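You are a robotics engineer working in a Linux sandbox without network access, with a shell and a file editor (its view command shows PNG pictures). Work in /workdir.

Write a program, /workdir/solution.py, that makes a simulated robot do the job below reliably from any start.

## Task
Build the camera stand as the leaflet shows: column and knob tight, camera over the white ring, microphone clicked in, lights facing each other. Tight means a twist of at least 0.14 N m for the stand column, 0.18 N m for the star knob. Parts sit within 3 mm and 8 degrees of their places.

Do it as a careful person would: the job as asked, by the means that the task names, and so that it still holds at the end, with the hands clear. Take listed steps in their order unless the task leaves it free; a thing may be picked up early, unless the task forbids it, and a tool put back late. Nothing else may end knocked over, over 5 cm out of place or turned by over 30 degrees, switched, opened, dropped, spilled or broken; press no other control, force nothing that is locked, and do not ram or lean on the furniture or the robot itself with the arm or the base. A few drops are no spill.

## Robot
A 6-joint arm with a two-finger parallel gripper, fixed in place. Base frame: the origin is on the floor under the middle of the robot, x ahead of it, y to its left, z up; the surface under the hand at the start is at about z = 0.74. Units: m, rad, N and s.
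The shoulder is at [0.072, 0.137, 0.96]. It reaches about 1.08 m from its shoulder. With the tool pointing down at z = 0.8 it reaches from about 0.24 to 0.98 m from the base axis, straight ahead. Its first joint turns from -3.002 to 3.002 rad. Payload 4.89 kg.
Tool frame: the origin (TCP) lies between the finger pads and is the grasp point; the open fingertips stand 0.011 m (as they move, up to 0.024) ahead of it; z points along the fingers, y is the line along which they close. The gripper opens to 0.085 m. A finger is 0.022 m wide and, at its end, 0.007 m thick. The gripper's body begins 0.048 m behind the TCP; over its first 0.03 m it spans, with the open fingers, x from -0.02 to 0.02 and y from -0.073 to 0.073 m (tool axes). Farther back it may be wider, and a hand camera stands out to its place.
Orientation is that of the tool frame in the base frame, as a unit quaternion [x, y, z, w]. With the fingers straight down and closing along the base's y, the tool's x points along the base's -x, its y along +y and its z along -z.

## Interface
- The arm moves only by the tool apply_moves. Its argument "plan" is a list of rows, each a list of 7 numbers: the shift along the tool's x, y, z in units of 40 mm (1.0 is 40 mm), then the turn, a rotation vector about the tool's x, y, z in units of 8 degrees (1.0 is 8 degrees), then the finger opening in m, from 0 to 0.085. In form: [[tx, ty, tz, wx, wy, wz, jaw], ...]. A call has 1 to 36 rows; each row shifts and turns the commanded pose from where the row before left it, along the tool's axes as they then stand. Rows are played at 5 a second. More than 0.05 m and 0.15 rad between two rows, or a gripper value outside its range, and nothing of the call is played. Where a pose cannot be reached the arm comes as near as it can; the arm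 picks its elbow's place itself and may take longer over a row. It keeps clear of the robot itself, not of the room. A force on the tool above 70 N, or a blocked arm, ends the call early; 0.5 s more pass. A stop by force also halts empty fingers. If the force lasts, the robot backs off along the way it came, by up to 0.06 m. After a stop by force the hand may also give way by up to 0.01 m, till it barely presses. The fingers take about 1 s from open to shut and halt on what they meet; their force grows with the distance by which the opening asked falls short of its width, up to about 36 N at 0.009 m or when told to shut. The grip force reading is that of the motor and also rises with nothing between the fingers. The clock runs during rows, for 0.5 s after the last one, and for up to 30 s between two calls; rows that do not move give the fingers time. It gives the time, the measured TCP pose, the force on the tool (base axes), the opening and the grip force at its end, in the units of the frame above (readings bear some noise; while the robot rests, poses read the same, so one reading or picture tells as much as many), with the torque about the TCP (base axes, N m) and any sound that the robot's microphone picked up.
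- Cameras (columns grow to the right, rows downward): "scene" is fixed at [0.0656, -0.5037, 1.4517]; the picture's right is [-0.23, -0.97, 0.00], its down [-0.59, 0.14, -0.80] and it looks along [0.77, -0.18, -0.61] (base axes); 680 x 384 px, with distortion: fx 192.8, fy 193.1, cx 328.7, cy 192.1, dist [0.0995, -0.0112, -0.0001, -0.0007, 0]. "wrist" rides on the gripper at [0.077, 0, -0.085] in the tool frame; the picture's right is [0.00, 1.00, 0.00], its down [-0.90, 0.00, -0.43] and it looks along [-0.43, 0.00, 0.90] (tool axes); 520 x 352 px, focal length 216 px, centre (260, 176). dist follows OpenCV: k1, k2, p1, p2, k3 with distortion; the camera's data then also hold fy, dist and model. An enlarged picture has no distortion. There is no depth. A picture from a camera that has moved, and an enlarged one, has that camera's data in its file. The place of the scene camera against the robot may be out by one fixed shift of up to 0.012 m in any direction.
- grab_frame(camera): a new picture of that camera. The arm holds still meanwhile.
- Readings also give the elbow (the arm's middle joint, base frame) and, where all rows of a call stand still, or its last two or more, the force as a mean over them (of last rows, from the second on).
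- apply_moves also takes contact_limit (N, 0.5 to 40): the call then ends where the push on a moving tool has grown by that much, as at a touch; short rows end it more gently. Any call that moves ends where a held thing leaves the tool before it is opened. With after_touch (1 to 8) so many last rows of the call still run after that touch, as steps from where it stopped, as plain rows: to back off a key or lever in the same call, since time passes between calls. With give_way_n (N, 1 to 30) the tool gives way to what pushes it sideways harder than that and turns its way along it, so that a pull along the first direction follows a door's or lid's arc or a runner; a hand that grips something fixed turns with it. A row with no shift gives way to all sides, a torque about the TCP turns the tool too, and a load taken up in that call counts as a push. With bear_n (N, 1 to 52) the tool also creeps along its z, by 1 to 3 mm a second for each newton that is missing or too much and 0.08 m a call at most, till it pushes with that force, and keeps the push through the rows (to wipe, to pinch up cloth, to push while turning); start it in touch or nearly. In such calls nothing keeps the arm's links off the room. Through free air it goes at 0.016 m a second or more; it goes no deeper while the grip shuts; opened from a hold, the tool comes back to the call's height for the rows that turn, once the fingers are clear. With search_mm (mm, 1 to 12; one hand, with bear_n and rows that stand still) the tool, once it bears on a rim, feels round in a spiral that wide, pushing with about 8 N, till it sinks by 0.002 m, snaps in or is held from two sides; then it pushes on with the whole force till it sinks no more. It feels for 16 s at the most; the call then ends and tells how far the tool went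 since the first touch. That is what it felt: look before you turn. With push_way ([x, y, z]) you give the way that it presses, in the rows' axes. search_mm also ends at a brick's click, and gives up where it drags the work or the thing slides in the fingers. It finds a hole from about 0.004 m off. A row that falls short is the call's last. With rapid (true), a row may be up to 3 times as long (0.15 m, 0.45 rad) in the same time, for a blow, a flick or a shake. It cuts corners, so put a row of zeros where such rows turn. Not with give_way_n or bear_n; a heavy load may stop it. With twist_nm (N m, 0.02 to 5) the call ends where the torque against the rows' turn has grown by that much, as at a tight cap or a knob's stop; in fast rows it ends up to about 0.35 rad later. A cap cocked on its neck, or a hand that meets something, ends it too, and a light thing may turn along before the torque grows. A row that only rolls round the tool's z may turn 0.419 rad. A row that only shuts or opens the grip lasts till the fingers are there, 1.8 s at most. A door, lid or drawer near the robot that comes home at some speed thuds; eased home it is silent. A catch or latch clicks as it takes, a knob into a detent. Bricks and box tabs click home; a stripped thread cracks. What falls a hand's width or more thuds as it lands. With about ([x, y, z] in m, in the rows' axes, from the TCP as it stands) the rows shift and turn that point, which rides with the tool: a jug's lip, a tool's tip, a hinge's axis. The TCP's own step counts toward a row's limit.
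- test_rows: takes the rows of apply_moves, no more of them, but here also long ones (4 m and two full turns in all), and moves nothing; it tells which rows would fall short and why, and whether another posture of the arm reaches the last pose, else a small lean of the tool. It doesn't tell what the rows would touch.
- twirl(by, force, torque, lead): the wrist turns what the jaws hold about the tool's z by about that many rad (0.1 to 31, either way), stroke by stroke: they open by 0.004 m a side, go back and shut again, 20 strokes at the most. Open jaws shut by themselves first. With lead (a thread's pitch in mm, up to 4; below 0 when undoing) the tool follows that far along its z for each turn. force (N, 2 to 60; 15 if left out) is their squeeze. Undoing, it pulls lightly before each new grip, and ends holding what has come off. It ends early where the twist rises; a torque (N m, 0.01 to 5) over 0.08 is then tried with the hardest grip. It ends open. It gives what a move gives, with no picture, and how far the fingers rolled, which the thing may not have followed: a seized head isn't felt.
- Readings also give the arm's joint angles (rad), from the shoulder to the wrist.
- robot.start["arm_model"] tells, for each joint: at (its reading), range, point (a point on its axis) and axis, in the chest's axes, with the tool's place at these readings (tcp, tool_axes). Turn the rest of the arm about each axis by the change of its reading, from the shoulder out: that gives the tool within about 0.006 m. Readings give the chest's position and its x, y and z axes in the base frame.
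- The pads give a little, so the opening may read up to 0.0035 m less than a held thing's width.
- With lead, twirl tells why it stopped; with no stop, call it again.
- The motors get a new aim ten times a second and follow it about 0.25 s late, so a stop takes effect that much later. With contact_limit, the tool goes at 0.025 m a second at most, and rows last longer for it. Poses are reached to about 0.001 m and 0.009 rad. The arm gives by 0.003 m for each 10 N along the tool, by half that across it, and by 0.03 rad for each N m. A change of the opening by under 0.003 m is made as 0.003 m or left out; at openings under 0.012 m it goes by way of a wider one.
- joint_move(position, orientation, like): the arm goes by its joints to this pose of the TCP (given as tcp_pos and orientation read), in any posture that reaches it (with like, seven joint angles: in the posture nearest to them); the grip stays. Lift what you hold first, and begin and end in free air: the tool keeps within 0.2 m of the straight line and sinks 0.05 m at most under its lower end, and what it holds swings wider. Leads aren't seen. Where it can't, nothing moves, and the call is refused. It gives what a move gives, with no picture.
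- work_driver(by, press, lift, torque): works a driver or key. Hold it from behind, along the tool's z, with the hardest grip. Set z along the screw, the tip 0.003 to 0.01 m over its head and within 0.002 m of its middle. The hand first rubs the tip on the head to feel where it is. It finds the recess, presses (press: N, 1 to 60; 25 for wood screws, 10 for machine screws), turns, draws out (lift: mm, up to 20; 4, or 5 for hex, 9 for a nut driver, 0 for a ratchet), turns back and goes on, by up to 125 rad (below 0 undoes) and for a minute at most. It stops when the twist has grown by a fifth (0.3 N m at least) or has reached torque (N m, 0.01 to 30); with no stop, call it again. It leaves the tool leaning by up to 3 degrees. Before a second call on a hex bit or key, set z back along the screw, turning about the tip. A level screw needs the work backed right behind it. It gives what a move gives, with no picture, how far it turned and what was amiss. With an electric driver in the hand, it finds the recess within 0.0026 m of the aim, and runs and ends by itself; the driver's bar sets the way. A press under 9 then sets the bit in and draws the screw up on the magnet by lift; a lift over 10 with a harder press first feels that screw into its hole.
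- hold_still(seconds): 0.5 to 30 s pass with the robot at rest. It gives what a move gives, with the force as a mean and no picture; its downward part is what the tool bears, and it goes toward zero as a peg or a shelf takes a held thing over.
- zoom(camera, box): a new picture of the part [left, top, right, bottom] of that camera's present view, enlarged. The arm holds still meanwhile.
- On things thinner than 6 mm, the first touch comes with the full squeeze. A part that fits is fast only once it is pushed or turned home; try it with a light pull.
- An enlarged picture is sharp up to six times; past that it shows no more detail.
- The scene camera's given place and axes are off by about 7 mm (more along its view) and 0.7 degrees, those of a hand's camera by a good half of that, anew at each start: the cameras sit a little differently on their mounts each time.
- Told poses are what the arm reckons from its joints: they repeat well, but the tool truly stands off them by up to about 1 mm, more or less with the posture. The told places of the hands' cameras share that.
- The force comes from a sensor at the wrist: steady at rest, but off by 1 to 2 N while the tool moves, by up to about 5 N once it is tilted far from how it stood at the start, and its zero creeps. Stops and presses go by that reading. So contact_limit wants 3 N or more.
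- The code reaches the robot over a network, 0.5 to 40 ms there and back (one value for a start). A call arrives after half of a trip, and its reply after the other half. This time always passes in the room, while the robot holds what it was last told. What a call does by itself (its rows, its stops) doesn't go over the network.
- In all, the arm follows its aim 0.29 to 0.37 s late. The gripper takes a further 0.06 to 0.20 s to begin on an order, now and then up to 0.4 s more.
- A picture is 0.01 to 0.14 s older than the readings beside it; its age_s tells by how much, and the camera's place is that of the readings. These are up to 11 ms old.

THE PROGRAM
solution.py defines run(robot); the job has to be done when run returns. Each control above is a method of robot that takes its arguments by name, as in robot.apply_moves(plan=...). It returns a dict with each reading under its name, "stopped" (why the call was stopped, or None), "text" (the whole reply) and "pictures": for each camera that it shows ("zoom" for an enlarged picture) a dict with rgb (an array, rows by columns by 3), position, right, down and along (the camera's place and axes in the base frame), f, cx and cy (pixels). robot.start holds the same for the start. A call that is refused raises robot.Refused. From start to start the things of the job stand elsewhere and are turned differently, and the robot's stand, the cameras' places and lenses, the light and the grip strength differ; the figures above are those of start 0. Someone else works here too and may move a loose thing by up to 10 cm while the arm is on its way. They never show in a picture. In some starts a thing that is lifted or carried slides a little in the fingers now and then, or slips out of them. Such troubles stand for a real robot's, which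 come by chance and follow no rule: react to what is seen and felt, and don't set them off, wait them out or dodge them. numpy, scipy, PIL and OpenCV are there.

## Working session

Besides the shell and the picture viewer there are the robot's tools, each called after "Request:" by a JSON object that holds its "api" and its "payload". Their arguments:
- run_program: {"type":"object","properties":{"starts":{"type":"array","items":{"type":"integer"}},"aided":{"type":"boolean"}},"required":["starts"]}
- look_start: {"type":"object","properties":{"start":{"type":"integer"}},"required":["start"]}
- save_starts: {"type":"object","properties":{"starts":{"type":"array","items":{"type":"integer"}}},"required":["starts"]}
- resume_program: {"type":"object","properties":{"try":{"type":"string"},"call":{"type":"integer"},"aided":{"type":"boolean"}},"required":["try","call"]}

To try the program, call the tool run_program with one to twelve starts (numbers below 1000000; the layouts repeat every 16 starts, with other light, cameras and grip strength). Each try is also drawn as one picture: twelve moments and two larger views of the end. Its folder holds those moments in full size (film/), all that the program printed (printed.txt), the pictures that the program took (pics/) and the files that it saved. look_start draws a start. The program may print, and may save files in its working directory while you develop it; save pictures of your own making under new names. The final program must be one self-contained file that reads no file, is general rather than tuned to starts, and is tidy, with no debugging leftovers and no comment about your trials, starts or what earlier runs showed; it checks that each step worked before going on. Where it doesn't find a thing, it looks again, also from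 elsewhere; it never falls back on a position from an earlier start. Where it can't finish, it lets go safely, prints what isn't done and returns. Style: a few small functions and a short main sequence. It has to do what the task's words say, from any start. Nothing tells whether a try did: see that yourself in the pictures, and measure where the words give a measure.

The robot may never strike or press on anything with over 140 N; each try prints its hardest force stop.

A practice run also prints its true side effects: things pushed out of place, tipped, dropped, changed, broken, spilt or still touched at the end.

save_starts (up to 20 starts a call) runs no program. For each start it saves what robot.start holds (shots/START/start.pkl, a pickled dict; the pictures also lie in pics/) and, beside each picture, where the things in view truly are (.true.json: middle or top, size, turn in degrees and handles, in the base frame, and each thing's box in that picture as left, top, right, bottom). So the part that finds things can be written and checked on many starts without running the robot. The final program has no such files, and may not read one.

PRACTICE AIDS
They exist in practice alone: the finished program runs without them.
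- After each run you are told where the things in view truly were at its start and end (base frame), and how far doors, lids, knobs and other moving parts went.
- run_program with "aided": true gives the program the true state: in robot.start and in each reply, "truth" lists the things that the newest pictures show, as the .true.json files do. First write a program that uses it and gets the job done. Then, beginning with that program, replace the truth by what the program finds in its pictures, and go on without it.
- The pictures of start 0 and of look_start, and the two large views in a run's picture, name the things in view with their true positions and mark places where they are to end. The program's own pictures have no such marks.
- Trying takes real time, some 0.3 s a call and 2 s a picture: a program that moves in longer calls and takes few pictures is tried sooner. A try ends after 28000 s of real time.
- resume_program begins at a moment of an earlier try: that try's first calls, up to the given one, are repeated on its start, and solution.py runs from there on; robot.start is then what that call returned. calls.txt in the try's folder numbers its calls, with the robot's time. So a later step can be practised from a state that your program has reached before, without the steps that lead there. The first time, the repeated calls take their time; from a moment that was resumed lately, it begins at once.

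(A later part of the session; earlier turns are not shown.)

```bash
cd /workdir; cat src/d_view.py
```

```text
# ---------------------------------------------------------------- pictures and fitting

def paint_match(rgb):
    """How well colours agree with each paint, from 0 to 1; the last axis runs over the paints."""
    red, green, blue = np.moveaxis(rgb, -1, 0)
    bright, anything = rgb.max(-1), np.ones(red.shape, np.float32)
    chroma = (bright - rgb.min(-1)) / (bright + 20)
    hue = (green - blue) / (np.abs(red - blue) + 5)
    warm = ramp(chroma, 0.25, 0.42) * (red > green) * (red > blue)
    return np.stack([anything,
                     ramp(bright, 105, 70) * ramp(chroma, 0.4, 0.25),
                     warm * ramp(hue, 0.22, 0.13),
                     warm * ramp(hue, 0.1, 0.18) * ramp(hue, 0.55, 0.45),
                     warm * ramp(hue, 0.45, 0.55),
                     ramp(bright, 60, 100) * ramp(chroma, 0.35, 0.22),
                     anything,
                     ramp((blue - red) / (blue + 20), 0.15, 0.28)], -1)


def unhidden(points, eye, things, beyond=0.0):
    """Which points the eye sees past these (shape, pose) pairs."""
    shows = np.ones(len(points), bool)
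    for shape, pose in things:
        back = inverse(pose)
        shows[shows] = ~shape.hides(carry(back, points[shows]), carry(back, eye), beyond)
    return shows


class View:
    """A picture of the wrist camera, with the hand as it stood."""
    mount_error = np.eye(4)

    def __init__(self, picture, jaw):
        self.rgb = cv2.GaussianBlur(picture["rgb"].astype(np.float32), (0, 0), 0.7)
        self.told = shift(picture["position"])
        self.told[:3, :3] = Rotation.from_matrix(np.array([picture[k] for k in ("right", "down", "along")]).T).as_matrix()
        self.focal, self.centre = picture["f"], np.array([picture["cx"], picture["cy"]]) - 0.5
        self.tool = self.told @ inverse(CAMERA_MOUNT)
        self.hand, self.held = hand_shape(jaw), []

    @property
    def pose(self):
        return self.told @ View.mount_error

    def project(self, points):
        local = carry(inverse(self.pose), points)
        depth = np.maximum(local[..., 2], 0.01)
        return local[..., :2] / depth[..., None] * self.focal + self.centre, depth

    def contains(self, pixels, margin=2):
        return ((pixels > margin) & (pixels < np.array(self.rgb.shape[1::-1]) - 1 - margin)).all(-1)

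    def sees(self, points, others):
        eye = self.pose[:3, 3]
        return (self.contains(self.project(points)[0], 4) & unhidden(points, eye, [(self.hand, self.tool), *self.held]) &
                unhidden(points, eye, others, 2.5 * MM))

    def free_of_hand(self):
        """A mask of the pixels that the fingers don't cover."""
        mask = np.zeros(self.rgb.shape[:2], np.uint8)
        mask[3:-3, 3:-3] = 1
        for centre, half in zip(self.hand.centres[1:], self.hand.halves[1:]):
            corners = carry(self.tool, centre + (half + 2 * MM) * grid(*[[-1, 1]] * 3))
            cv2.fillConvexPoly(mask, cv2.convexHull(self.project(corners)[0].astype(np.int32)), 0)
        return mask

    def colours(self, pixels):
        return cv2.remap(self.rgb, pixels.astype(np.float32), None, cv2.INTER_LINEAR, borderMode=cv2.BORDER_REPLICATE)


Edges = namedtuple("Edges", "points pulls offsets strength pixel groups")


def measure_edges(shape, pose, view, reach, others=()):
    """Looks across each visible edge of a model for edges in the picture that suit its paint."""
    eye = view.pose[:3, 3]
    pixel, depth = view.project(carry(pose, shape.middle))
    if not view.contains(pixel, -view.focal * shape.radius / depth):
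        return None
    points, tangents, normals, paints, groups = shape.outline(carry(inverse(pose), eye))
    points, tangents, normals = carry(pose, points), tangents @ pose[:3, :3].T, normals @ pose[:3, :3].T
    shows = view.sees(points, others)
    if shows.sum() < 6:
        return None
    points, tangents, normals, paints, groups = (a[shows] for a in (points, tangents, normals, paints, groups))
    pixels = view.project(points)[0]
    along = unit(view.project(points + tangents * MM)[0] - pixels)
    across = along[:, ::-1] * [1, -1]
    gain = ((view.project(points + normals * 0.1 * MM)[0] - pixels) * across).sum(1) / (0.1 * MM)
    across, pixel = across * np.sign(gain)[:, None], 1 / np.abs(gain)
    stride = max(1.0, reach / np.median(pixel) / 25)
    count = int(np.clip(reach / np.median(pixel) / stride, 3, 25))
    steps = np.arange(-count - 3, count + 4) * stride
    line = pixels[:, None] + steps[:, None] * across[:, None]
    profile = sum(view.colours(line + k * along[:, None]) for k in (-2, -1, 0, 1, 2)) / 5
    change = (profile[:, 2:] - profile[:, :-2]) / (profile[:, 2:] + profile[:, :-2] + 60).mean(-1, keepdims=True)
    polarity = np.select([np.isin(paints, (BLACK, DARK)), paints == WHITE], [1, -1], 0)[:, None]
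    slope = np.where(polarity != 0, np.maximum(change.mean(-1) * polarity, 0), length(change) / 1.7)
    before, here, after = slope[:, 1:-3], slope[:, 2:-2], slope[:, 3:-1]
    inside = np.take_along_axis(paint_match(profile[:, :-6]), paints[:, None, None], -1)[..., 0]
    strength = (here >= before) * (here > after) * here ** 2 / (here ** 2 + 0.025 ** 2) * inside
    fraction = np.clip((after - before) / (2 * (2 * here - before - after) + 1e-9), -0.5, 0.5)
    offsets = (steps[3:-3] + fraction * stride) * pixel[:, None]
    return Edges(points, normals, offsets, strength * (0.6 + 0.4 * ramp(here, 0, 0.15)), pixel * stride, groups)


def pull(edges, moved, width):
    """For each model edge: the offset of the picture's edge that it is drawn to, and the weight of that."""
    width = np.maximum(width, 0.9 * edges.pixel)[:, None]
    weights = edges.strength * np.exp(-0.5 * ((edges.offsets - moved[:, None]) / width) ** 2)
    total = weights.sum(1)
    return (weights * edges.offsets).sum(1) / (total + 1e-9), np.minimum(weights.max(1), 1) / width[:, 0] ** 2


def solve(found, jacobians, prior, drift, reach, last):
    """Annealed least squares over the edges of several views, with a prior that undoes the drift so far."""
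    step = np.zeros(len(prior))
    for width in np.geomspace(reach * 0.6, last, 7):
        matrix, vector = prior.copy(), -prior @ drift
        for edges, jacobian in zip(found, jacobians):
            offsets, weights = pull(edges, jacobian @ step, width)
            matrix += jacobian.T @ (jacobian * weights[:, None])
            vector += jacobian.T @ (weights * offsets)
        step = np.linalg.solve(matrix, vector)
    return step


def rigid_jacobian(edges, centre):
    return np.hstack([edges.pulls, np.cross(edges.points - centre, edges.pulls)])


def balance(groups):
    """Weights that keep long edges from outvoting short ones."""
    weights = 1 / np.sqrt(np.bincount(groups)[groups])
    return weights / weights.sum()


def agreement(shape, pose, views, others=(), width=0.6 * MM, few=12):
    """The share of a model's visible edges that the pictures bear out; it falls where only a few are visible."""
    found = [e for e in (measure_edges(shape, pose, v, 3 * width, others) for v in views) if e]
    if not found:
        return 0.0
    support = np.concatenate([(e.strength * np.exp(-0.5 * (e.offsets / np.maximum(width, e.pixel)[:, None]) ** 2)).max(1) for e in found])
    return support @ balance(np.concatenate([e.groups for e in found])) * len(support) / (len(support) + few)


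def colour_agreement(shape, pose, views, others=()):
    """How well the colours inside a model's outline suit its paints, the worst paint counting most."""
    inner = (shape.centres[:, None] + shape.halves[:, None] * grid(*[[-0.6, 0, 0.6]] * 3)).reshape(-1, 3)
    totals = np.ones((2, HIDDEN + 1))
    for view in views:
        eye = carry(inverse(pose), view.pose[:3, 3])
        enter, leave = shape.pierce(eye + 0 * inner, unit(inner - eye))
        enter[leave < enter] = 9
        points, paints = carry(pose, eye + unit(inner - eye) * enter.min(1)[:, None]), shape.paints[enter.argmin(1)]
        shows = view.sees(points, others) & (paints != HIDDEN)
        match = paint_match(view.colours(view.project(points)[0][None])[0])[shows, paints[shows]]
        totals += [np.bincount(paints[shows], weights, HIDDEN + 1) for weights in (match, None)]
    return (totals[0] / totals[1]).min()


def fit(shape, pose, views, slack, reach, others=(), axes=np.eye(3), centre=None):
    """Moves a model onto the pictures' edges. slack: the spread of its pose along and about the given axes."""
    basis = np.kron(np.eye(2), axes)
    prior = basis @ np.diag(1 / np.square(slack)) @ basis.T
    drift, centre = np.zeros(6), shape.middle if centre is None else centre
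    while True:
        found = [e for e in (measure_edges(shape, pose, v, reach, others) for v in views) if e]
        point = carry(pose, centre)
        step = solve(found, [rigid_jacobian(e, point) for e in found], prior, drift, reach, max(reach / 6, 0.25 * MM))
        pose, drift = shift(step[:3]) @ turn_about(point, step[3:]) @ pose, drift + step
        if reach < 1.3 * MM:
            return pose
        reach *= 0.55


def calibrate(shape, pose, views):
    """Finds how the camera sits on its mount from pictures, taken from all sides, of a thing that lies on the table."""
    prior = np.diag(1 / np.square([0.02, 0.02, 1e-5, 1e-4, 1e-4, 0.05] + [5 * MM] * 3 + [0.01] * 3))
    drift = np.zeros(12)
    for reach in np.array([14, 10, 7, 4, 2.5, 1.5, 1.2]) * MM:
        seen = [(e, v) for e, v in ((measure_edges(shape, pose, v, reach), v) for v in views) if e]
        jacobians = [np.hstack([rigid_jacobian(e, pose[:3, 3]),
                                -rigid_jacobian(e, v.pose[:3, 3]) @ np.kron(np.eye(2), v.pose[:3, :3])]) for e, v in seen]
        step = solve([e for e, _ in seen], jacobians, prior, drift, reach, reach / 4)
        pose, drift = shift(step[:3]) @ turn_about(pose[:3, 3], step[3:6]) @ pose, drift + step
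        View.mount_error = View.mount_error @ shift(step[6:9]) @ turn(step[9:])
    return pose
```

```bash
cd /workdir; cat src/e_find.py src/f_arm.py
```

```text
# ---------------------------------------------------------------- finding things

CELL, LAYER, LAYERS, HEADINGS = 2.5 * MM, 8 * MM, 17, 8
FURNITURE = (BASE, POST_BOARD, MIC_BOARD, LEAFLET)


class Thing:
    """A kind of thing at a pose; it unpacks to (shape, pose)."""

    def __init__(self, kind, pose):
        self.kind, self.shape, self.pose, self.score = kind, kind.shape, pose, 0.0

    def __iter__(self):
        return iter((self.shape, self.pose))

    @property
    def middle(self):
        return carry(self.pose, self.shape.middle)

    def skin(self, count=120):
        """Points spread over the surface."""
        points = self.shape.skin
        return carry(self.pose, points[::len(points) // count + 1])

    def distance(self, points):
        return self.shape.distance(carry(inverse(self.pose), points))


def resting(shape, up, yaw=0.0):
    """The pose in which a shape rests on the plane z = 0, over the origin, with this side up."""
    pose = turn(yaw * Z) @ turn(np.pi * X if up[2] < -0.99 else swing(up, Z)) @ shift(-shape.middle)
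    return shift(-carry(pose, shape.skin)[:, 2].min() * Z) @ pose


class Volume:
    """The space over the table in level layers; each cell tells which edges and paints the pictures show there."""

    def __init__(self, views, centre, reach):
        xs, ys = (np.arange(c - r, c + r, CELL) for c, r in zip(centre, reach))
        self.corner = np.array([xs[0], ys[0], TABLE])
        self.cells = np.zeros((HEADINGS + HIDDEN, LAYERS, len(xs), len(ys)), np.uint16)
        angles = np.arange(HEADINGS, dtype=np.float32)[:, None, None] * np.float32(np.pi / HEADINGS)
        sources = [(v, v.free_of_hand(), cv2.GaussianBlur(v.rgb, (0, 0), v.focal * CELL / (v.pose[2, 3] - TABLE) / 4)) for v in views]
        for layer in range(LAYERS):
            points = grid(xs, ys, [TABLE + layer * LAYER]).reshape(len(xs), len(ys), 3)
            total, count = np.zeros(self.cells[:, 0].shape, np.float32), np.full(points.shape[:2], 0.3, np.float32)
            for view, free, rgb in sources:
                pixels = view.project(points)[0].astype(np.float32)
                seen = cv2.remap(free, pixels, None, cv2.INTER_NEAREST)
                left, top, wide, high = cv2.boundingRect(seen)
                if min(wide, high) < 3:
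                    continue
                part = np.s_[..., top:top + high, left:left + wide]
                flat = cv2.remap(rgb, pixels[part[1:]], None, cv2.INTER_LINEAR)
                along, across = (g / (flat.mean(-1, keepdims=True) + 30) for g in np.gradient(flat, axis=(0, 1)))
                oriented = (along ** 2 - across ** 2).mean(-1) * np.cos(2 * angles) + 2 * (along * across).mean(-1) * np.sin(2 * angles)
                energy = (along ** 2 + across ** 2).mean(-1) + 0.04 ** 2
                total[part] += np.concatenate([np.maximum(oriented / energy, 0), np.moveaxis(paint_match(flat), -1, 0)]) * seen[part]
                count += seen
            self.cells[:, layer] = 255 * total / count

    def mean(self, lookups, floors, size):
        """The mean of the cells at these (channel, layer, x, y) offsets, for every place on each floor."""
        total = np.zeros((floors, *size), np.uint16)
        for channel, layer, x, y in lookups.tolist():
            total += self.cells[channel, layer:layer + floors, x:x + size[0], y:y + size[1]]
        return total * np.float32(1 / 255 / len(lookups))

    def match(self, pose, outline, floors, count):
        """How well an outline in a resting pose suits each place; yields the best scores with their poses."""
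        points, tangents, normals, paints = outline
        points, tangents, normals = carry(pose, points), tangents @ pose[:3, :3].T, normals @ pose[:3, :3].T
        headings = np.round((np.arctan2(tangents[:, 1], tangents[:, 0]) / np.pi + 0.5) * HEADINGS) % HEADINGS
        inside = points - 3.5 * MM * unit(normals * [1, 1, 0])
        low = np.append(np.round(points[:, :2].min(0) / CELL - 2) * CELL, 0)
        edges, painted = (np.column_stack([channels, np.round((p - low)[:, [2, 0, 1]] / [LAYER, CELL, CELL])]).astype(int)
                          for channels, p in ((headings, points), (HEADINGS + paints, inside)))
        size = self.cells.shape[2:] - edges[:, 2:].max(0) - 2
        score = self.mean(edges, floors, size)
        coloured = painted[np.isin(paints, (BLACK, RED, ORANGE, BRASS))]
        if len(coloured):
            score *= 0.15 + self.mean(coloured[:16], floors, size)
        best = score.max(0)
        for _ in range(count):
            _, value, _, (y, x) = cv2.minMaxLoc(best)
            yield value, shift(self.corner - low + [x * CELL, y * CELL, score[:, x, y].argmax() * LAYER]) @ pose
            cv2.circle(best, (y, x), 8, 0, -1)

    def candidates(self, kind, up, floors):
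        """Yields the likely poses of a kind of thing with this side up, the best first."""
        found, shape, rest = [], kind.shape, resting(kind.shape, up)
        sides = [shape.outline(carry(inverse(rest), eye)) for eye in grid([-1, 1], [-1, 1], [4])]
        *outline, groups = (np.concatenate(column) for column in zip(*sides))
        keep = np.flatnonzero((np.abs(outline[1] @ up) < 0.92) & (carry(rest, outline[0])[:, 2] < (LAYERS - floors) * LAYER))
        keep = np.random.default_rng(0).choice(keep, min(len(keep), 64), False, balance(groups[keep]))
        spins = kind.spins if abs(up[2]) > 0.99 else 1
        yaws = np.arange(0, 2 * np.pi / spins - 1e-6, min(8 * MM / shape.radius, 15 * DEG))
        for yaw in yaws:
            found += self.match(turn(yaw * Z) @ rest, [column[keep] for column in outline], floors, 2 + 24 // len(yaws))
        chosen = []
        for _, pose in sorted(found, key=lambda entry: -entry[0])[:100]:
            if not any(alike(kind, pose, other) for other in chosen):
                chosen.append(pose)
                yield pose


def alike(kind, a, b):
    apart = length(carry(a, kind.shape.middle) - carry(b, kind.shape.middle))
    angle = length(swing(a[:3, 2], b[:3, 2]) if kind.spins > 1 else rotation_between(a, b))
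    return apart < 12 * MM and angle < 25 * DEG


def overlap(a, b):
    if length(a.middle - b.middle) > a.shape.radius + b.shape.radius:
        return False
    return min(one.distance(np.vstack([other.skin(), carry(other.pose, other.shape.centres)])).min()
               for one, other in ((a, b), (b, a))) < -3 * MM


def settle(kind, pose, views, known, tilt=0.15):
    """Fits a roughly placed thing and notes how strongly the pictures speak for it."""
    near = [other for other in known if other.distance(carry(pose, kind.shape.middle)) < 0.1 + kind.shape.radius]
    slack = [5 * MM, 5 * MM, 1e-5, 1e-4, 1e-4, 0.05] if kind in FURNITURE else [3 * MM] * 3 + [tilt, tilt, 0.15]
    thing = Thing(kind, fit(kind.shape, pose, views, slack, 7 * MM, near))
    thing.score = agreement(*thing, views, near, 0.8 * MM, 600 * kind.shape.radius) * (0.6 + 0.4 * colour_agreement(*thing, views, near))
    return thing


def levelled(thing):
    """The thing's pose, tipped onto the nearest of its sides."""
    up = thing.pose[2, :3]
    sides = [Z, -Z, unit(up * [1, 1, 0])] if thing.kind.spins > 4 else [X, Y, Z, -X, -Y, -Z]
    return turn_about(thing.middle, swing(thing.pose[:3, :3] @ max(sides, key=up.dot), Z)) @ thing.pose


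def polish(thing, views, known):
    """Tries a thing tipped, flipped and slid along its length, and returns what suits the pictures best."""
    kind, pose, middle = thing.kind, thing.pose, thing.shape.middle
    tips = [turn_about(thing.middle, min(6 * MM / kind.shape.radius, 0.35) * turn(k * 60 * DEG * Z)[:3, 0]) @ pose for k in range(6)]
    flips = [pose @ turn_about(middle, np.pi * axis) for axis in (X, Y, Z) if kind not in (COLLAR, WASHER, WEIGHT, POST)]
    slides = [pose @ shift(step * MM * Z) for step in (-8, 8)]
    tried = [settle(kind, guess, views, known) for guess in [pose, *tips, *slides, *flips]]
    best = max(tried, key=lambda t: t.score + 0.02 * t.pose[2, 2] + 0.01 * (t is tried[0]))
    level = max((settle(kind, levelled(t), views, known, 1e-4) for t in (best, thing)), key=lambda t: t.score)
    return level if level.score > best.score - 0.025 else best


def find(kind, volume, views, known, hints=(), doubted=()):
    """The things of this kind that the pictures bear out, apart from the known ones, the best first."""
    fixed = kind in FURNITURE
    solid = [thing for thing in known if kind is not BASE and (fixed or thing.kind not in (POST_BOARD, MIC_BOARD))]
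    tried = []
    for up, count in zip(kind.rests, [8 + len(hints)] + [3] * 5):
        poses = chain(hints if count > 3 else [], volume.candidates(kind, up, 1 if fixed else 3))
        for pose in islice((p for p in poses if not any(overlap(Thing(kind, p), other) for other in solid)), count):
            thing = settle(kind, pose, views, known)
            if not any(overlap(thing, other) for other in solid):
                doubts = sum(other.kind is kind and alike(kind, thing.pose, other.pose) for other in doubted)
                tried.append((thing.score + 0.08 * (count > 3) - 0.1 * doubts, thing))
    return [thing for _, thing in sorted(tried, key=lambda entry: -entry[0])]


# ---------------------------------------------------------------- the arm

SHOULDER = np.array([0.06, 0, 0.96])
UPPER_ARM, FOREARM, SIDE_OFFSET, WRIST_LINK, TOOL_LENGTH = 0.425, 0.392, 0.1333, 0.1, 0.242
DOWN = turn(np.pi * Y)


def wrist_axes(position, pointing):
    """The wrist centre, the arm's forward and sideways directions and the axis of the second wrist joint."""
    wrist = position - TOOL_LENGTH * pointing - SHOULDER
    heading = np.arctan2(wrist[..., 1], wrist[..., 0]) - np.arcsin(np.minimum(SIDE_OFFSET / length(wrist[..., :2]), 1))
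    forward = np.stack([np.cos(heading), np.sin(heading), 0 * heading], -1)
    sideways = np.cross(Z, forward)
    return wrist + SHOULDER, forward, sideways, unit(np.cross(pointing, sideways))


def posture(poses):
    """For tool poses: the room left to the joints' limits (rad), the last joint's angle, and the wrist's and elbow's places."""
    pointing = poses[..., :3, 2]
    wrist, forward, sideways, axis = wrist_axes(poses[..., :3, 3], pointing)
    knuckle = wrist - WRIST_LINK * axis
    out, up = ((knuckle - SHOULDER) * forward).sum(-1), knuckle[..., 2] - SHOULDER[2]
    cosine = (out ** 2 + up ** 2 - UPPER_ARM ** 2 - FOREARM ** 2) / (2 * UPPER_ARM * FOREARM)
    bend = np.arccos(np.clip(cosine, -1, 1))
    lift = np.arctan2(out, up) - np.arctan2(FOREARM * np.sin(bend), UPPER_ARM + FOREARM * np.cos(bend))
    pitch = lift + bend - np.arctan2(-axis[..., 2], (axis * forward).sum(-1))
    roll = np.arctan2((poses[..., :3, 1] * axis).sum(-1), -(poses[..., :3, 0] * axis).sum(-1))
    room = np.min([bend - 0.25, 2.6 - bend, 3.0 - np.abs(roll), pitch + 0.2, 3.6 - pitch,
                   1.15 - np.abs(np.arcsin(np.clip((pointing * sideways).sum(-1), -1, 1)))], 0)
    elbow = SHOULDER + UPPER_ARM * (np.sin(lift)[..., None] * forward + np.cos(lift)[..., None] * Z)
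    return room, roll, np.stack([wrist, knuckle, knuckle - SIDE_OFFSET * sideways, elbow], -2)


def glide(start, end, stride=0.035, swerve=0.11):
    """Poses on a straight line after start up to end; the last joint turns the way that keeps it within its range."""
    rolls = posture(np.array([start, end]))[1]
    count = int(max(length(end[:3, 3] - start[:3, 3]) / stride,
                    (length(swing(start[:3, 2], end[:3, 2])) + abs(rolls[1] - rolls[0])) / swerve)) + 1
    share = np.arange(1, count + 1)[:, None] / count
    position = start[:3, 3] + share * (end[:3, 3] - start[:3, 3])
    pointing = Rotation.from_rotvec(share * swing(start[:3, 2], end[:3, 2])).apply(start[:3, 2].copy())
    axis, roll = wrist_axes(position, pointing)[3], rolls[0] + share * (rolls[1] - rolls[0])
    closing = np.sin(roll) * axis + np.cos(roll) * np.cross(axis, pointing)
    poses = np.tile(np.eye(4), (count, 1, 1))
    poses[:, :3] = np.stack([np.cross(closing, pointing), closing, pointing, position], -1)
    return poses


class Arm:
    """The robot, driven by absolute poses. aim is the pose that it was last told, pose the one that it reads."""

    def __init__(self, robot):
        self.robot, self.jaw = robot, 0.085
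        self.note(robot.start)
        self.aim = self.pose

    def note(self, reply):
        self.reply, self.width = reply, reply["grip_width"]
        self.force = np.array(reply.get("mean force", reply["force"]))
        self.pose = shift(reply["tcp_pos"]) @ turn(Rotation.from_quat(reply["orientation"]).as_rotvec())
        return reply

    def rows(self, poses):
        rows = []
        for here, there in zip([self.aim, *poses], poses):
            step, spin = (inverse(here) @ there)[:3, 3], rotation_between(here, there)
            count = int(max(length(step) / 0.049, length(spin) / 0.148)) + 1
            for k in range(count):
                local = turn(-spin * k / count)[:3, :3] @ step
                rows.append([*(local / count / 0.04).tolist(), *(spin / count / (8 * DEG)).tolist(), self.jaw])
        return rows

    def still(self, count):
        return [[0.0] * 6 + [self.jaw]] * count

    def follow(self, poses, **options):
        """Goes through the poses; tells whether it got to the last one without being stopped."""
        rows = self.rows(poses) + self.still(2)
        for first in range(0, len(rows), 36):
            if self.note(self.robot.apply_moves(plan=rows[first:first + 36], **options))["stopped"]:
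                self.aim = self.pose
                return False
        self.aim = poses[-1]
        return True

    def travel(self, poses):
        """Moves through free air, where the reading also corrects the reckoned aim."""
        arrived = self.follow(poses)
        miss = self.pose[:3, 3] - self.aim[:3, 3]
        share = 1.0 if length(miss) > 2.5 * MM else 0.3
        self.aim = shift(share * miss) @ self.aim @ turn(share * rotation_between(self.aim, self.pose))
        return arrived

    def press(self, force, **options):
        """Bears straight down with this force."""
        self.note(self.robot.apply_moves(plan=self.still(8), bear_n=force, push_way=(-self.pose[2, :3]).tolist(), **options))
        self.aim = self.pose

    def set_jaw(self, opening):
        self.jaw = float(np.clip(opening, 0, 0.085))
        self.note(self.robot.apply_moves(plan=self.still(4)))

    def picture(self, point=None, radius=0.0):
        """A picture of the wrist camera, enlarged around a point if one is given."""
        if point is None:
            return View(self.robot.grab_frame(camera="wrist")["pictures"]["wrist"], self.width)
        lens = self.robot.start["pictures"]["wrist"]
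        size = np.array(lens["rgb"].shape[1::-1], float)
        local = carry(inverse(self.pose @ CAMERA_MOUNT @ View.mount_error), point)
        middle = local[:2] / local[2] * lens["f"] + [lens["cx"], lens["cy"]]
        half = size / 2 * np.clip(lens["f"] * radius * length(local) / local[2] ** 2 / (size[1] / 2), 1 / 6, 0.9)
        middle = np.clip(middle, half, size - half)
        window = [*(middle - half).tolist(), *(middle + half).tolist()]
        return View(self.robot.zoom(camera="wrist", box=window)["pictures"]["zoom"], self.width)


def viewpoints(point, eye, count=24):
    """Tool poses whose camera stands at the eye and sees the point clear of the fingers, rolled all round."""
    sight = shift(eye) @ turn(swing(-Z, unit(point - eye))) @ DOWN
    return np.array([sight @ turn(k * 2 * np.pi / count * Z) @ turn(12 * DEG * Y) @ shift(-CAMERA_MOUNT[:3, 3])
                     for k in range(count)])
```

```bash
cd /workdir; cat src/g_plan.py src/h_work.py
```

```text
# ---------------------------------------------------------------- planning

HOME = np.array([0.55, -0.1, 1.05])
FINGER_BALLS = ([(x, 3.75, -z, 4) for x in (-7, 0, 7) for z in (4, 11, 19, 27, 34)] +
                [(x, y, 0, 0) for x in (-11, 11) for y in (0, 7.5)] +
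                [(s * x, y, -z, r) for s in (1, -1) for x, y, z, r in ((5, 7, 17, 7), (4, 11, 32, 9), (7, 19, 53, 14))])
BODY_BALLS = [(0, 45, -70, 24), (0, 18, -68, 20), (0, 0, -67, 20), (80, 20, -104, 30), (50, 10, -118, 28),
              (0, 5, -104, 44), (0, 5, -140, 46), (0, 5, -185, 48)]


def hand_balls(jaw):
    """Rows of x, y, z and radius that fill the hand at this opening."""
    fingers = np.array(FINGER_BALLS) * MM + [0, jaw / 2, fingertip(jaw), 0]
    side = np.vstack([fingers, np.array(BODY_BALLS) * MM])
    return np.vstack([side, side * [1, -1, 1, 1]])


def gaps(points, radii, things):
    """For each set of balls: the least gap between them and the things."""
    gap = np.full(points.shape[:-1], 0.2)
    for thing in things:
        local = carry(inverse(thing.pose), points)
        near = (np.abs(local - thing.shape.middle) < (thing.shape.high - thing.shape.low) / 2 + (radii + 0.03)[:, None]).all(-1)
        gap[near] = np.minimum(gap[near], thing.shape.distance(local[near]))
    return (gap - radii).min(-1)


def clearance(tools, balls, things):
    """How far the balls, which ride on the tool, and the arm's links keep from the things."""
    links = posture(tools)[2]
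    links = np.concatenate([links[:, :3], links[:, 2:3] + np.array([0.2, 0.4, 0.6])[:, None] * (links[:, 3:] - links[:, 2:3])], 1)
    return gaps(np.concatenate([carry(tools, balls[:, :3]), links], 1), np.append(balls[:, 3], [0.07] * 6), things)


Grip = namedtuple("Grip", "poses width cost")


@cache
def grips_of(kind):
    """The ways to hold a kind of thing: tool poses in its frame, one for each of its spins that look the same."""
    spins, grips = [turn(k * 2 * np.pi / kind.spins * Z) for k in range(kind.spins)], []
    for hold, lean, depth in ((h, a * DEG, d) for h in kind.holds for a in h.leans for d in (1, 3.5, 6, 10, 15)):
        width = hold.width * MM
        pose = shift([0, hold.along * MM, hold.height * MM]) @ turn(hold.yaw * DEG * Z) @ DOWN @ turn(lean * Y)
        pose = pose @ shift((depth * MM - fingertip(width)) * Z)
        balls = hand_balls(width + 10 * MM)
        if depth + 11 * abs(np.cos(lean)) > 5 and (kind.shape.distance(carry(pose, balls[:, :3])) > balls[:, 3]).all():
            grips.append(Grip(np.array(spins) @ pose, width, 0.3 * (1 - depth / 15) ** 2))
    return grips


def rate(tools, width, things, approach):
    """The cost of gripping or letting go at each tool pose; infinite where the hand doesn't fit or reach."""
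    costs = np.full(len(tools), np.inf)
    room = np.minimum(posture(tools)[0], posture(approach(tools))[0])
    good = np.flatnonzero((room > 0.06) & (tools[:, 2, 2] < -0.1) & (np.abs(tools[:, 2, 1]) < 0.6))
    if len(good):
        tools, wide = tools[good], hand_balls(width + 10 * MM)
        gap = np.minimum(clearance(tools, np.vstack([hand_balls(width), wide]), things), clearance(approach(tools), wide, things))
        tilt = np.arccos(np.clip(-tools[:, 2, 2], -1, 1))
        costs[good] = (tilt ** 2 + 3 * tools[:, 2, 1] ** 2 + 0.6 * ramp(room[good], 0.5, 0) ** 2 + 0.25 * ramp(gap, 8 * MM, 1 * MM) +
                       6 * ramp(gap, 1.2 * MM, -1.5 * MM) + np.where(gap < -1.5 * MM, np.inf, 0))
    return costs


def backed_off(tools, distance=0.055):
    return tools @ shift(-distance * Z)


def raised(rise):
    return lambda tools: shift(rise * Z) @ tools


def ratings(kind, pose, things, approach=backed_off, like=DOWN):
    """For each grip: the least cost of holding a thing at a pose, and the spin for it."""
    grips = grips_of(kind)
    tools, widths = pose @ np.array([grip.poses for grip in grips]), np.array([grip.width for grip in grips])
    costs = np.zeros(tools.shape[:2])
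    for width in set(widths):
        costs[widths == width] = rate(tools[widths == width].reshape(-1, 4, 4), width, things, approach).reshape(-1, kind.spins)
    costs += 0.01 * posture(tools)[1] ** 2 + 0.02 * (3 - (tools[..., :3, :3] * like[:3, :3]).sum((-1, -2)))
    return costs.min(1), costs.argmin(1)


def route(start, goal, balls, things):
    """The corners of a clear way for the tool: straight if that is free, else over the things."""
    ends, best = clearance(np.array([start, goal]), balls, things), (0.0, None)
    for rise, (pull, upright) in product((None, 0, 0.04, 0.09, 0.15, 0.22), ((0, 0), (0.15, 0), (0.3, 0.5), (0.5, 1))):
        corners = [start, goal]
        for end in (goal, start) if rise is not None else ():
            place = np.append(end[:2, 3] + pull * (HOME - end[:3, 3])[:2], max(start[2, 3], goal[2, 3]) + rise)
            corners.insert(1, shift(place) @ turn(upright * swing(end[:3, 2], -Z)) @ shift(-end[:3, 3]) @ end)
        path = np.concatenate([glide(a, b, 0.01, 0.05) for a, b in zip(corners, corners[1:])])
        if posture(path)[0].min() < min(0.03, posture(start)[0] - 0.02):
            continue
        need = np.min([np.minimum(gap - 1.5 * MM + 0.15 * length(path[:, :3, 3] - end[:3, 3]), 20 * MM)
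                       for gap, end in zip(ends, (start, goal))], 0)
        spare = (clearance(path, balls, things) - need).min()
        if spare > 0:
            return corners[1:]
        best = max(best, (spare + 6 * MM, corners[1:]), key=lambda entry: entry[0])
    if best[1] is None:
        raise Trouble("there is no clear way for the hand")
    return best[1]


def free_spots(things, count):
    """Roomy places on the boards and the base, well within reach."""
    tops = {POST_BOARD: 8, MIC_BOARD: 8, BASE: 18.5}
    spots = np.vstack([carry(t.pose, grid(np.arange(-75, 76, 25), np.arange(-60, 61, 20), [tops[t.kind]]) * MM)
                       for t in things if t.kind in tops])
    room = np.min([t.distance(spots + height * Z) - height * (t.kind in tops) * -3 for t in things for height in (0.03, 0.1)], 0)
    merit, chosen = np.minimum(room, 0.09) - 0.1 * np.abs(length(spots[:, :2]) - 0.62), []
    for spot in spots[np.argsort(-merit)]:
        if all(length(spot - other) > 0.1 for other in chosen):
            chosen.append(spot)
    return chosen[:count]


def stops(kind, things, count=2):
    """Poses in which a thing may be set down for a new grip."""
    return np.array([shift(spot) @ resting(kind.shape, up, yaw)
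                     for spot, up, yaw in product(free_spots(things, count), kind.rests, np.arange(8) * 45 * DEG)])


# ---------------------------------------------------------------- looking, taking and setting down

SEARCH_ORDER = [MIC_BOARD, POST_BOARD, ARM, COLUMN, CUBE, LIGHT, LIGHT, KNOB, MIC, COLLAR, WASHER, WEIGHT, POST, POST, LEAFLET]
SIDE_STEPS = [[(-80, 0, 0), (-70, 0, -40), (60, 0, -20), (-50, 0, -90), (0, 0, -80)],
              [(x, side * 70, z) for x, z in ((-30, -10), (0, -30), (-50, -60)) for side in (1, -1)]]
SURE = 0.4


class Worker:
    """The robot together with what it knows of the table."""

    def __init__(self, robot):
        self.robot, self.arm = robot, Arm(robot)
        self.room = Thing(ROOM, shift([0.65, -0.15, TABLE]))
        self.built, self.lying, self.doubted = [], [], []
        self.held = self.grip_pose = None

    def around(self, *without):
        return [thing for thing in self.built + self.lying if thing not in (self.held, *without)]

    def obstacles(self, *without):
        return [self.room, *self.around(*without)]

    def in_hand(self, tool):
        """A list of what the hand holds, as it would stand with the tool at this pose."""
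        return [Thing(self.held.kind, tool @ inverse(self.grip_pose))] if self.held else []

    def balls(self):
        """Balls that fill the hand and what it holds."""
        skins = [thing.skin() for thing in self.in_hand(np.eye(4))]
        return np.vstack([hand_balls(self.arm.width), *[np.column_stack([skin, np.full(len(skin), MM)]) for skin in skins]])

    def go(self, goal):
        """Moves through free air."""
        for corner in route(self.arm.aim, goal, self.balls(), self.obstacles()):
            if length(corner - self.arm.aim).max() > 1e-3 and not self.arm.travel(glide(self.arm.aim, corner)):
                raise Lost(f"the arm was stopped on its way: {self.arm.reply['stopped']}")
            self.check_grip()

    def check_grip(self):
        if self.held and self.arm.width < 3 * MM:
            name, self.held = self.held.kind.name, None
            raise Lost(f"the {name} slipped out of the fingers")

    def picture(self, point, radius):
        view = self.arm.picture(point, radius)
        view.held = self.in_hand(self.arm.pose)
        return view

    def look(self, point, eye, radius, heading=None):
        """A picture of a point from the eye, or from as near to it as the hand can come."""
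        like = self.arm.aim if heading is None else turn(heading * DEG * Z) @ DOWN
        tools = np.concatenate([viewpoints(point, eye + pull * (HOME + 0.1 * Z - eye)) for pull in np.arange(6) * 0.1])
        costs = np.repeat(np.arange(6), len(tools) // 6) + [length(rotation_between(like, tool)) for tool in tools]
        costs += 100 * ((posture(tools)[0] < 0.1) | (clearance(tools, self.balls(), self.obstacles()) < 0.02))
        if costs.min() > 100:
            raise Trouble("there is no place to look from")
        self.go(tools[costs.argmin()])
        return self.picture(point, radius)

    def find_base(self):
        """Finds the base, and with it how the camera sits on the hand."""
        for side in (-0.15, -0.15, -0.4, 0.15, -0.15):
            View.mount_error = np.eye(4)
            views = [self.look(np.array([0.65, side, TABLE]), np.array([0.5, side + y, 1.2]), 0.3, 0) for y in (0.1, -0.1)]
            base = find(BASE, Volume(views, (0.68, -0.1), (0.42, 0.6)), views, [])[0]
            middle = base.pose[:3, 3]
            if base.score > 0.35:
                views = [self.look(middle, middle + [x, y, 0.36], 0.15, heading)
                         for x, y, heading in ((-0.12, 0, 0), (0, 0.1, 90), (0.05, 0, 180), (0, -0.1, -90))]
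                spot = carry(calibrate(*base, views), np.array([*WHITE_RING, 18]) * MM)
                views += [self.look(spot, spot + 0.2 * Z, 0.06, heading) for heading in (-90, 90)]
                base.pose = calibrate(*base, views)
                scores = [agreement(*base, [view]) for view in views]
                log('calibrated', base.pose[:3, 3], np.array(scores), me())
                if min(scores) > 0.45:
                    self.built, self.room.pose = [base], shift(middle)
                    return
        raise Trouble("the base is nowhere to be seen")

    def survey(self, attempt=0):
        """Looks over the whole table and finds everything that isn't built in yet."""
        middle, step = self.room.pose[:3, 3], 0.06 * ((attempt + 1) % 3 - 1)
        sides = np.array([0.45, 0.22, 0, -0.22, -0.45]) + step
        views = [self.look(middle + [-0.04, y, 0], middle + [-0.18 + step, 0.9 * y, 0.42], 0.22, 0) for y in sides]
        views += [self.look(middle + [0.17, y, 0], middle + [0.11 - step, 0.9 * y, 0.43], 0.22, 180) for y in sides[::-1]]
        views += [self.look(middle + [0.4, y, 0.05], middle + [0.05, y / 2, 0.42], 0.3, 180) for y in (0.05, -0.3)]
        volume = Volume(views, middle[:2] + [0.1, 0], (0.44, 0.68))
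        self.move_built(find(BASE, volume, views, self.built[1:], [self.built[0].pose])[0].pose)
        wanted, before, self.lying = list(SEARCH_ORDER), self.lying, [self.held] if self.held else []
        for thing in self.built[1:] + self.lying:
            wanted.remove(thing.kind)
        for kind in wanted:
            boards = [t for t in self.lying if t.kind is POST_BOARD and kind is POST]
            hints = [board.pose @ shift(np.array([*at, 8]) * MM) for board in boards for at in POST_HOLDERS]
            tried = find(kind, volume, views, self.around(), hints + [t.pose for t in before if t.kind is kind], self.doubted)
            if tried and tried[0].score > 0.25:
                self.lying.append(tried[0] if kind in FURNITURE else polish(tried[0], views, self.around()))
                check('found', self.lying[-1], [round(float(t.score), 2) for t in tried if length(t.middle - self.lying[-1].middle) > .02][:1])

    def move_built(self, base_pose):
        motion = base_pose @ inverse(self.built[0].pose)
        for thing in self.built:
            thing.pose = motion @ thing.pose
        check('base', self.built[0])

    def close_ups(self, thing, tool, point, radius):
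        """Pictures of a thing round a point, from two sides of a tool pose and last from that pose."""
        skin = thing.skin(400)
        near, poses = skin[length(skin - point) < radius], []
        for offsets in SIDE_STEPS:
            tools = tool @ np.array([shift(np.array(offset) * MM) for offset in offsets])
            tools = tools[(posture(tools)[0] > 0.05) & (clearance(tools, self.balls(), self.obstacles()) > 8 * MM)]
            shown = [unhidden(near, (t @ CAMERA_MOUNT)[:3, 3], [(hand_shape(self.arm.width), t), *self.in_hand(t), *self.around(thing)],
                              2.5 * MM).mean() - 0.03 * k for k, t in enumerate(tools)]
            poses += [tools[np.argmax(shown)]] if shown else []
        views = []
        for pose in [*poses, tool]:
            self.go(pose)
            views.append(self.picture(point, radius))
        return views

    def inspect(self, thing, tool):
        """Measures a thing from close by, ending at this tool pose."""
        views = self.close_ups(thing, tool, thing.middle, thing.shape.radius + 8 * MM)
        seen = polish(thing, views, self.around(thing))
        check('inspect', seen, (seen.middle - thing.middle) / MM)
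        if seen.score < SURE or agreement(*seen, views[-1:], self.around(thing), few=0) < 0.5 * seen.score:
            self.doubted.append(Thing(thing.kind, thing.pose))
            raise Lost(f"the {thing.kind.name} is not where it was")
        thing.pose = seen.pose

    def choose_grip(self, thing, goal, rise):
        """How to take a thing: (grip, spin for taking, spin for setting down, the pose to set it down in first or None)."""
        kind, things, grips = thing.kind, self.obstacles(thing), grips_of(thing.kind)
        own = np.array([grip.cost for grip in grips])
        taking, spins = ratings(kind, thing.pose, things, like=self.arm.aim)
        placing, last_spins = ratings(kind, goal, things, raised(rise))
        direct = own + taking + placing
        options = [(direct.min(), direct.argmin(), last_spins, None)]
        for stop in stops(kind, self.around(thing)) if direct.min() > 2.5 else ():
            setting, stop_spins = ratings(kind, stop, things, raised(0.04))
            first, second = own + taking + setting, min((own + setting + placing).min(), 6 - 2 * stop[2, 2])
            options.append((first.min() + second + 0.5, first.argmin(), stop_spins, stop))
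        cost, index, last_spins, stop = min(options, key=lambda option: option[0])
        if not np.isfinite(cost):
            raise Lost(f"the {kind.name} can't be gripped where it lies")
        log('grip', kind.name, round(cost, 2), 'direct', round(direct.min(), 2), 'lean', round(np.arccos(-grips[index].poses[0][2, 2]) / DEG), 'stop', None if stop is None else stop[:3, 2:].T.round(3).tolist())
        return grips[index], spins[index], last_spins[index], stop

    def take(self, thing, goal, rise):
        """Picks a thing up so that it can be put at the goal, setting it down on the way where it has to be gripped anew."""
        for _ in range(4):
            self.arm.set_jaw(0.085)
            grip, spin, _, _ = self.choose_grip(thing, goal, rise)
            for _ in range(2):
                self.inspect(thing, backed_off(thing.pose @ grip.poses[spin]))
                grip, spin, last_spin, stop = self.choose_grip(thing, goal, rise)
                if length(rotation_between(self.arm.aim, thing.pose @ grip.poses[spin])) < 50 * DEG:
                    break
            self.grasp(thing, grip, spin, last_spin)
            if stop is None:
                return
            self.set_down(stop)
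        raise Trouble(f"the {thing.kind.name} could not be brought into the right grip")

    def grasp(self, thing, grip, spin, last_spin):
        tool, arm = thing.pose @ grip.poses[spin], self.arm
        loose = [other for other in self.around(thing) if other.kind not in (POST_BOARD, MIC_BOARD, BASE)]
        openings = grip.width + np.array([20, 16, 13, 10]) * MM
        arm.jaw = next((w for w in openings if clearance(tool[None], hand_balls(w), loose)[0] > 2.5 * MM), openings[-1])
        self.go(backed_off(tool, 0.04))
        if not arm.follow([tool], contact_limit=6) and length(arm.pose[:3, 3] - tool[:3, 3]) > 3 * MM:
            arm.follow([backed_off(tool)])
            raise Lost(f"the fingers met something on the way to the {thing.kind.name}")
        arm.set_jaw(0)
        log('grasped', arm.width, grip.width, arm.force, (inverse(tool) @ arm.pose)[:3, 3] / MM)
        if abs(arm.width - grip.width) > 4 * MM:
            self.let_go(grip.width)
            raise Lost(f"the fingers missed the {thing.kind.name}")
        miss = inverse(tool) @ arm.pose
        self.held, self.grip_pose = thing, grip.poses[last_spin] @ miss @ shift(-miss[1, 3] * Y)
        self.lift(grip.poses[spin] @ miss)

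    def lift(self, grip_pose):
        """Raises the held thing till it is clear of everything."""
        skin = Thing(self.held.kind, self.arm.pose @ inverse(grip_pose)).skin()
        rise = next((r for r in (0.035, 0.05, 0.07) if gaps(skin + r * Z, np.zeros(len(skin)), self.around()) > 6 * MM), 0.07)
        self.arm.follow([shift(rise * Z) @ self.arm.aim], contact_limit=25)
        self.check_grip()

    def measure_held(self):
        """Sees how the held thing sits in the fingers; tells whether that is clear."""
        thing, = self.in_hand(self.arm.pose)
        view = self.arm.picture(thing.middle, min(thing.shape.radius + 8 * MM, 0.09))
        centre, axes = carry(self.grip_pose, (fingertip(self.arm.width) - 6 * MM) * Z), view.tool[:3, :3]
        step = min(3 * MM / length(thing.shape.skin - centre).max(), 8 * DEG)
        guesses = [shift(-slide * Z) @ turn_about(carry(thing.pose, centre), pivot * axes[:, 1]) @ thing.pose
                   for slide, pivot in product(np.arange(-3, 16, 3) * MM, np.arange(-35 * DEG, 35 * DEG, step))]
        guesses.sort(key=lambda pose: -agreement(thing.shape, pose, [view], width=1.2 * MM))
        tried = [fit(thing.shape, pose, [view], [1.5 * MM, 0.3 * MM, 2 * MM, 0.01, step, 0.01], 3 * MM, (), axes, centre)
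                 for pose in [thing.pose, *guesses[:10]]]
        scores = np.array([agreement(thing.shape, pose, [view], width=0.4 * MM) for pose in tried])
        scores[0] += 0.06
        seen = Thing(thing.kind, tried[scores.argmax()]); seen.score = scores.max()
        check('held', seen, round(scores[0], 2), (carry(seen.pose, centre) - carry(thing.pose, centre)) @ axes / MM, rotation_between(thing.pose, seen.pose) @ thing.pose[:3, :3].T @ axes / DEG)
        if scores.max() > 0.35:
            self.grip_pose = inverse(tried[scores.argmax()]) @ view.tool
        return scores.max() > 0.35

    def let_go(self, width=0.0):
        """Opens the fingers a little and draws the hand back."""
        for thing in self.in_hand(self.arm.pose):
            self.held.pose, self.held = thing.pose, None
        self.arm.set_jaw(max(self.arm.width, width) + 14 * MM)
        self.arm.follow([backed_off(self.arm.aim)], contact_limit=12)

    def set_down(self, pose):
        self.go(shift(0.035 * Z) @ pose @ self.grip_pose)
        self.measure_held()
        self.go(shift(0.02 * Z) @ pose @ self.grip_pose)
        self.arm.follow([shift(-5 * MM * Z) @ pose @ self.grip_pose], contact_limit=4)
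        log('set down', (self.in_hand(self.arm.pose)[0].pose[:3, 3] - pose[:3, 3]) / MM, self.arm.force)
        self.let_go()

    def put_aside(self):
        """Sets the held thing down in a free place."""
        poses = stops(self.held.kind, self.around(), 4)
        costs = rate(poses @ self.grip_pose, self.arm.width, self.obstacles(), raised(0.04)) - 0.5 * poses[:, 2, 2]
        if not np.isfinite(costs.min()):
            raise Trouble(f"there is no place to put the {self.held.kind.name}")
        self.set_down(poses[costs.argmin()])
```

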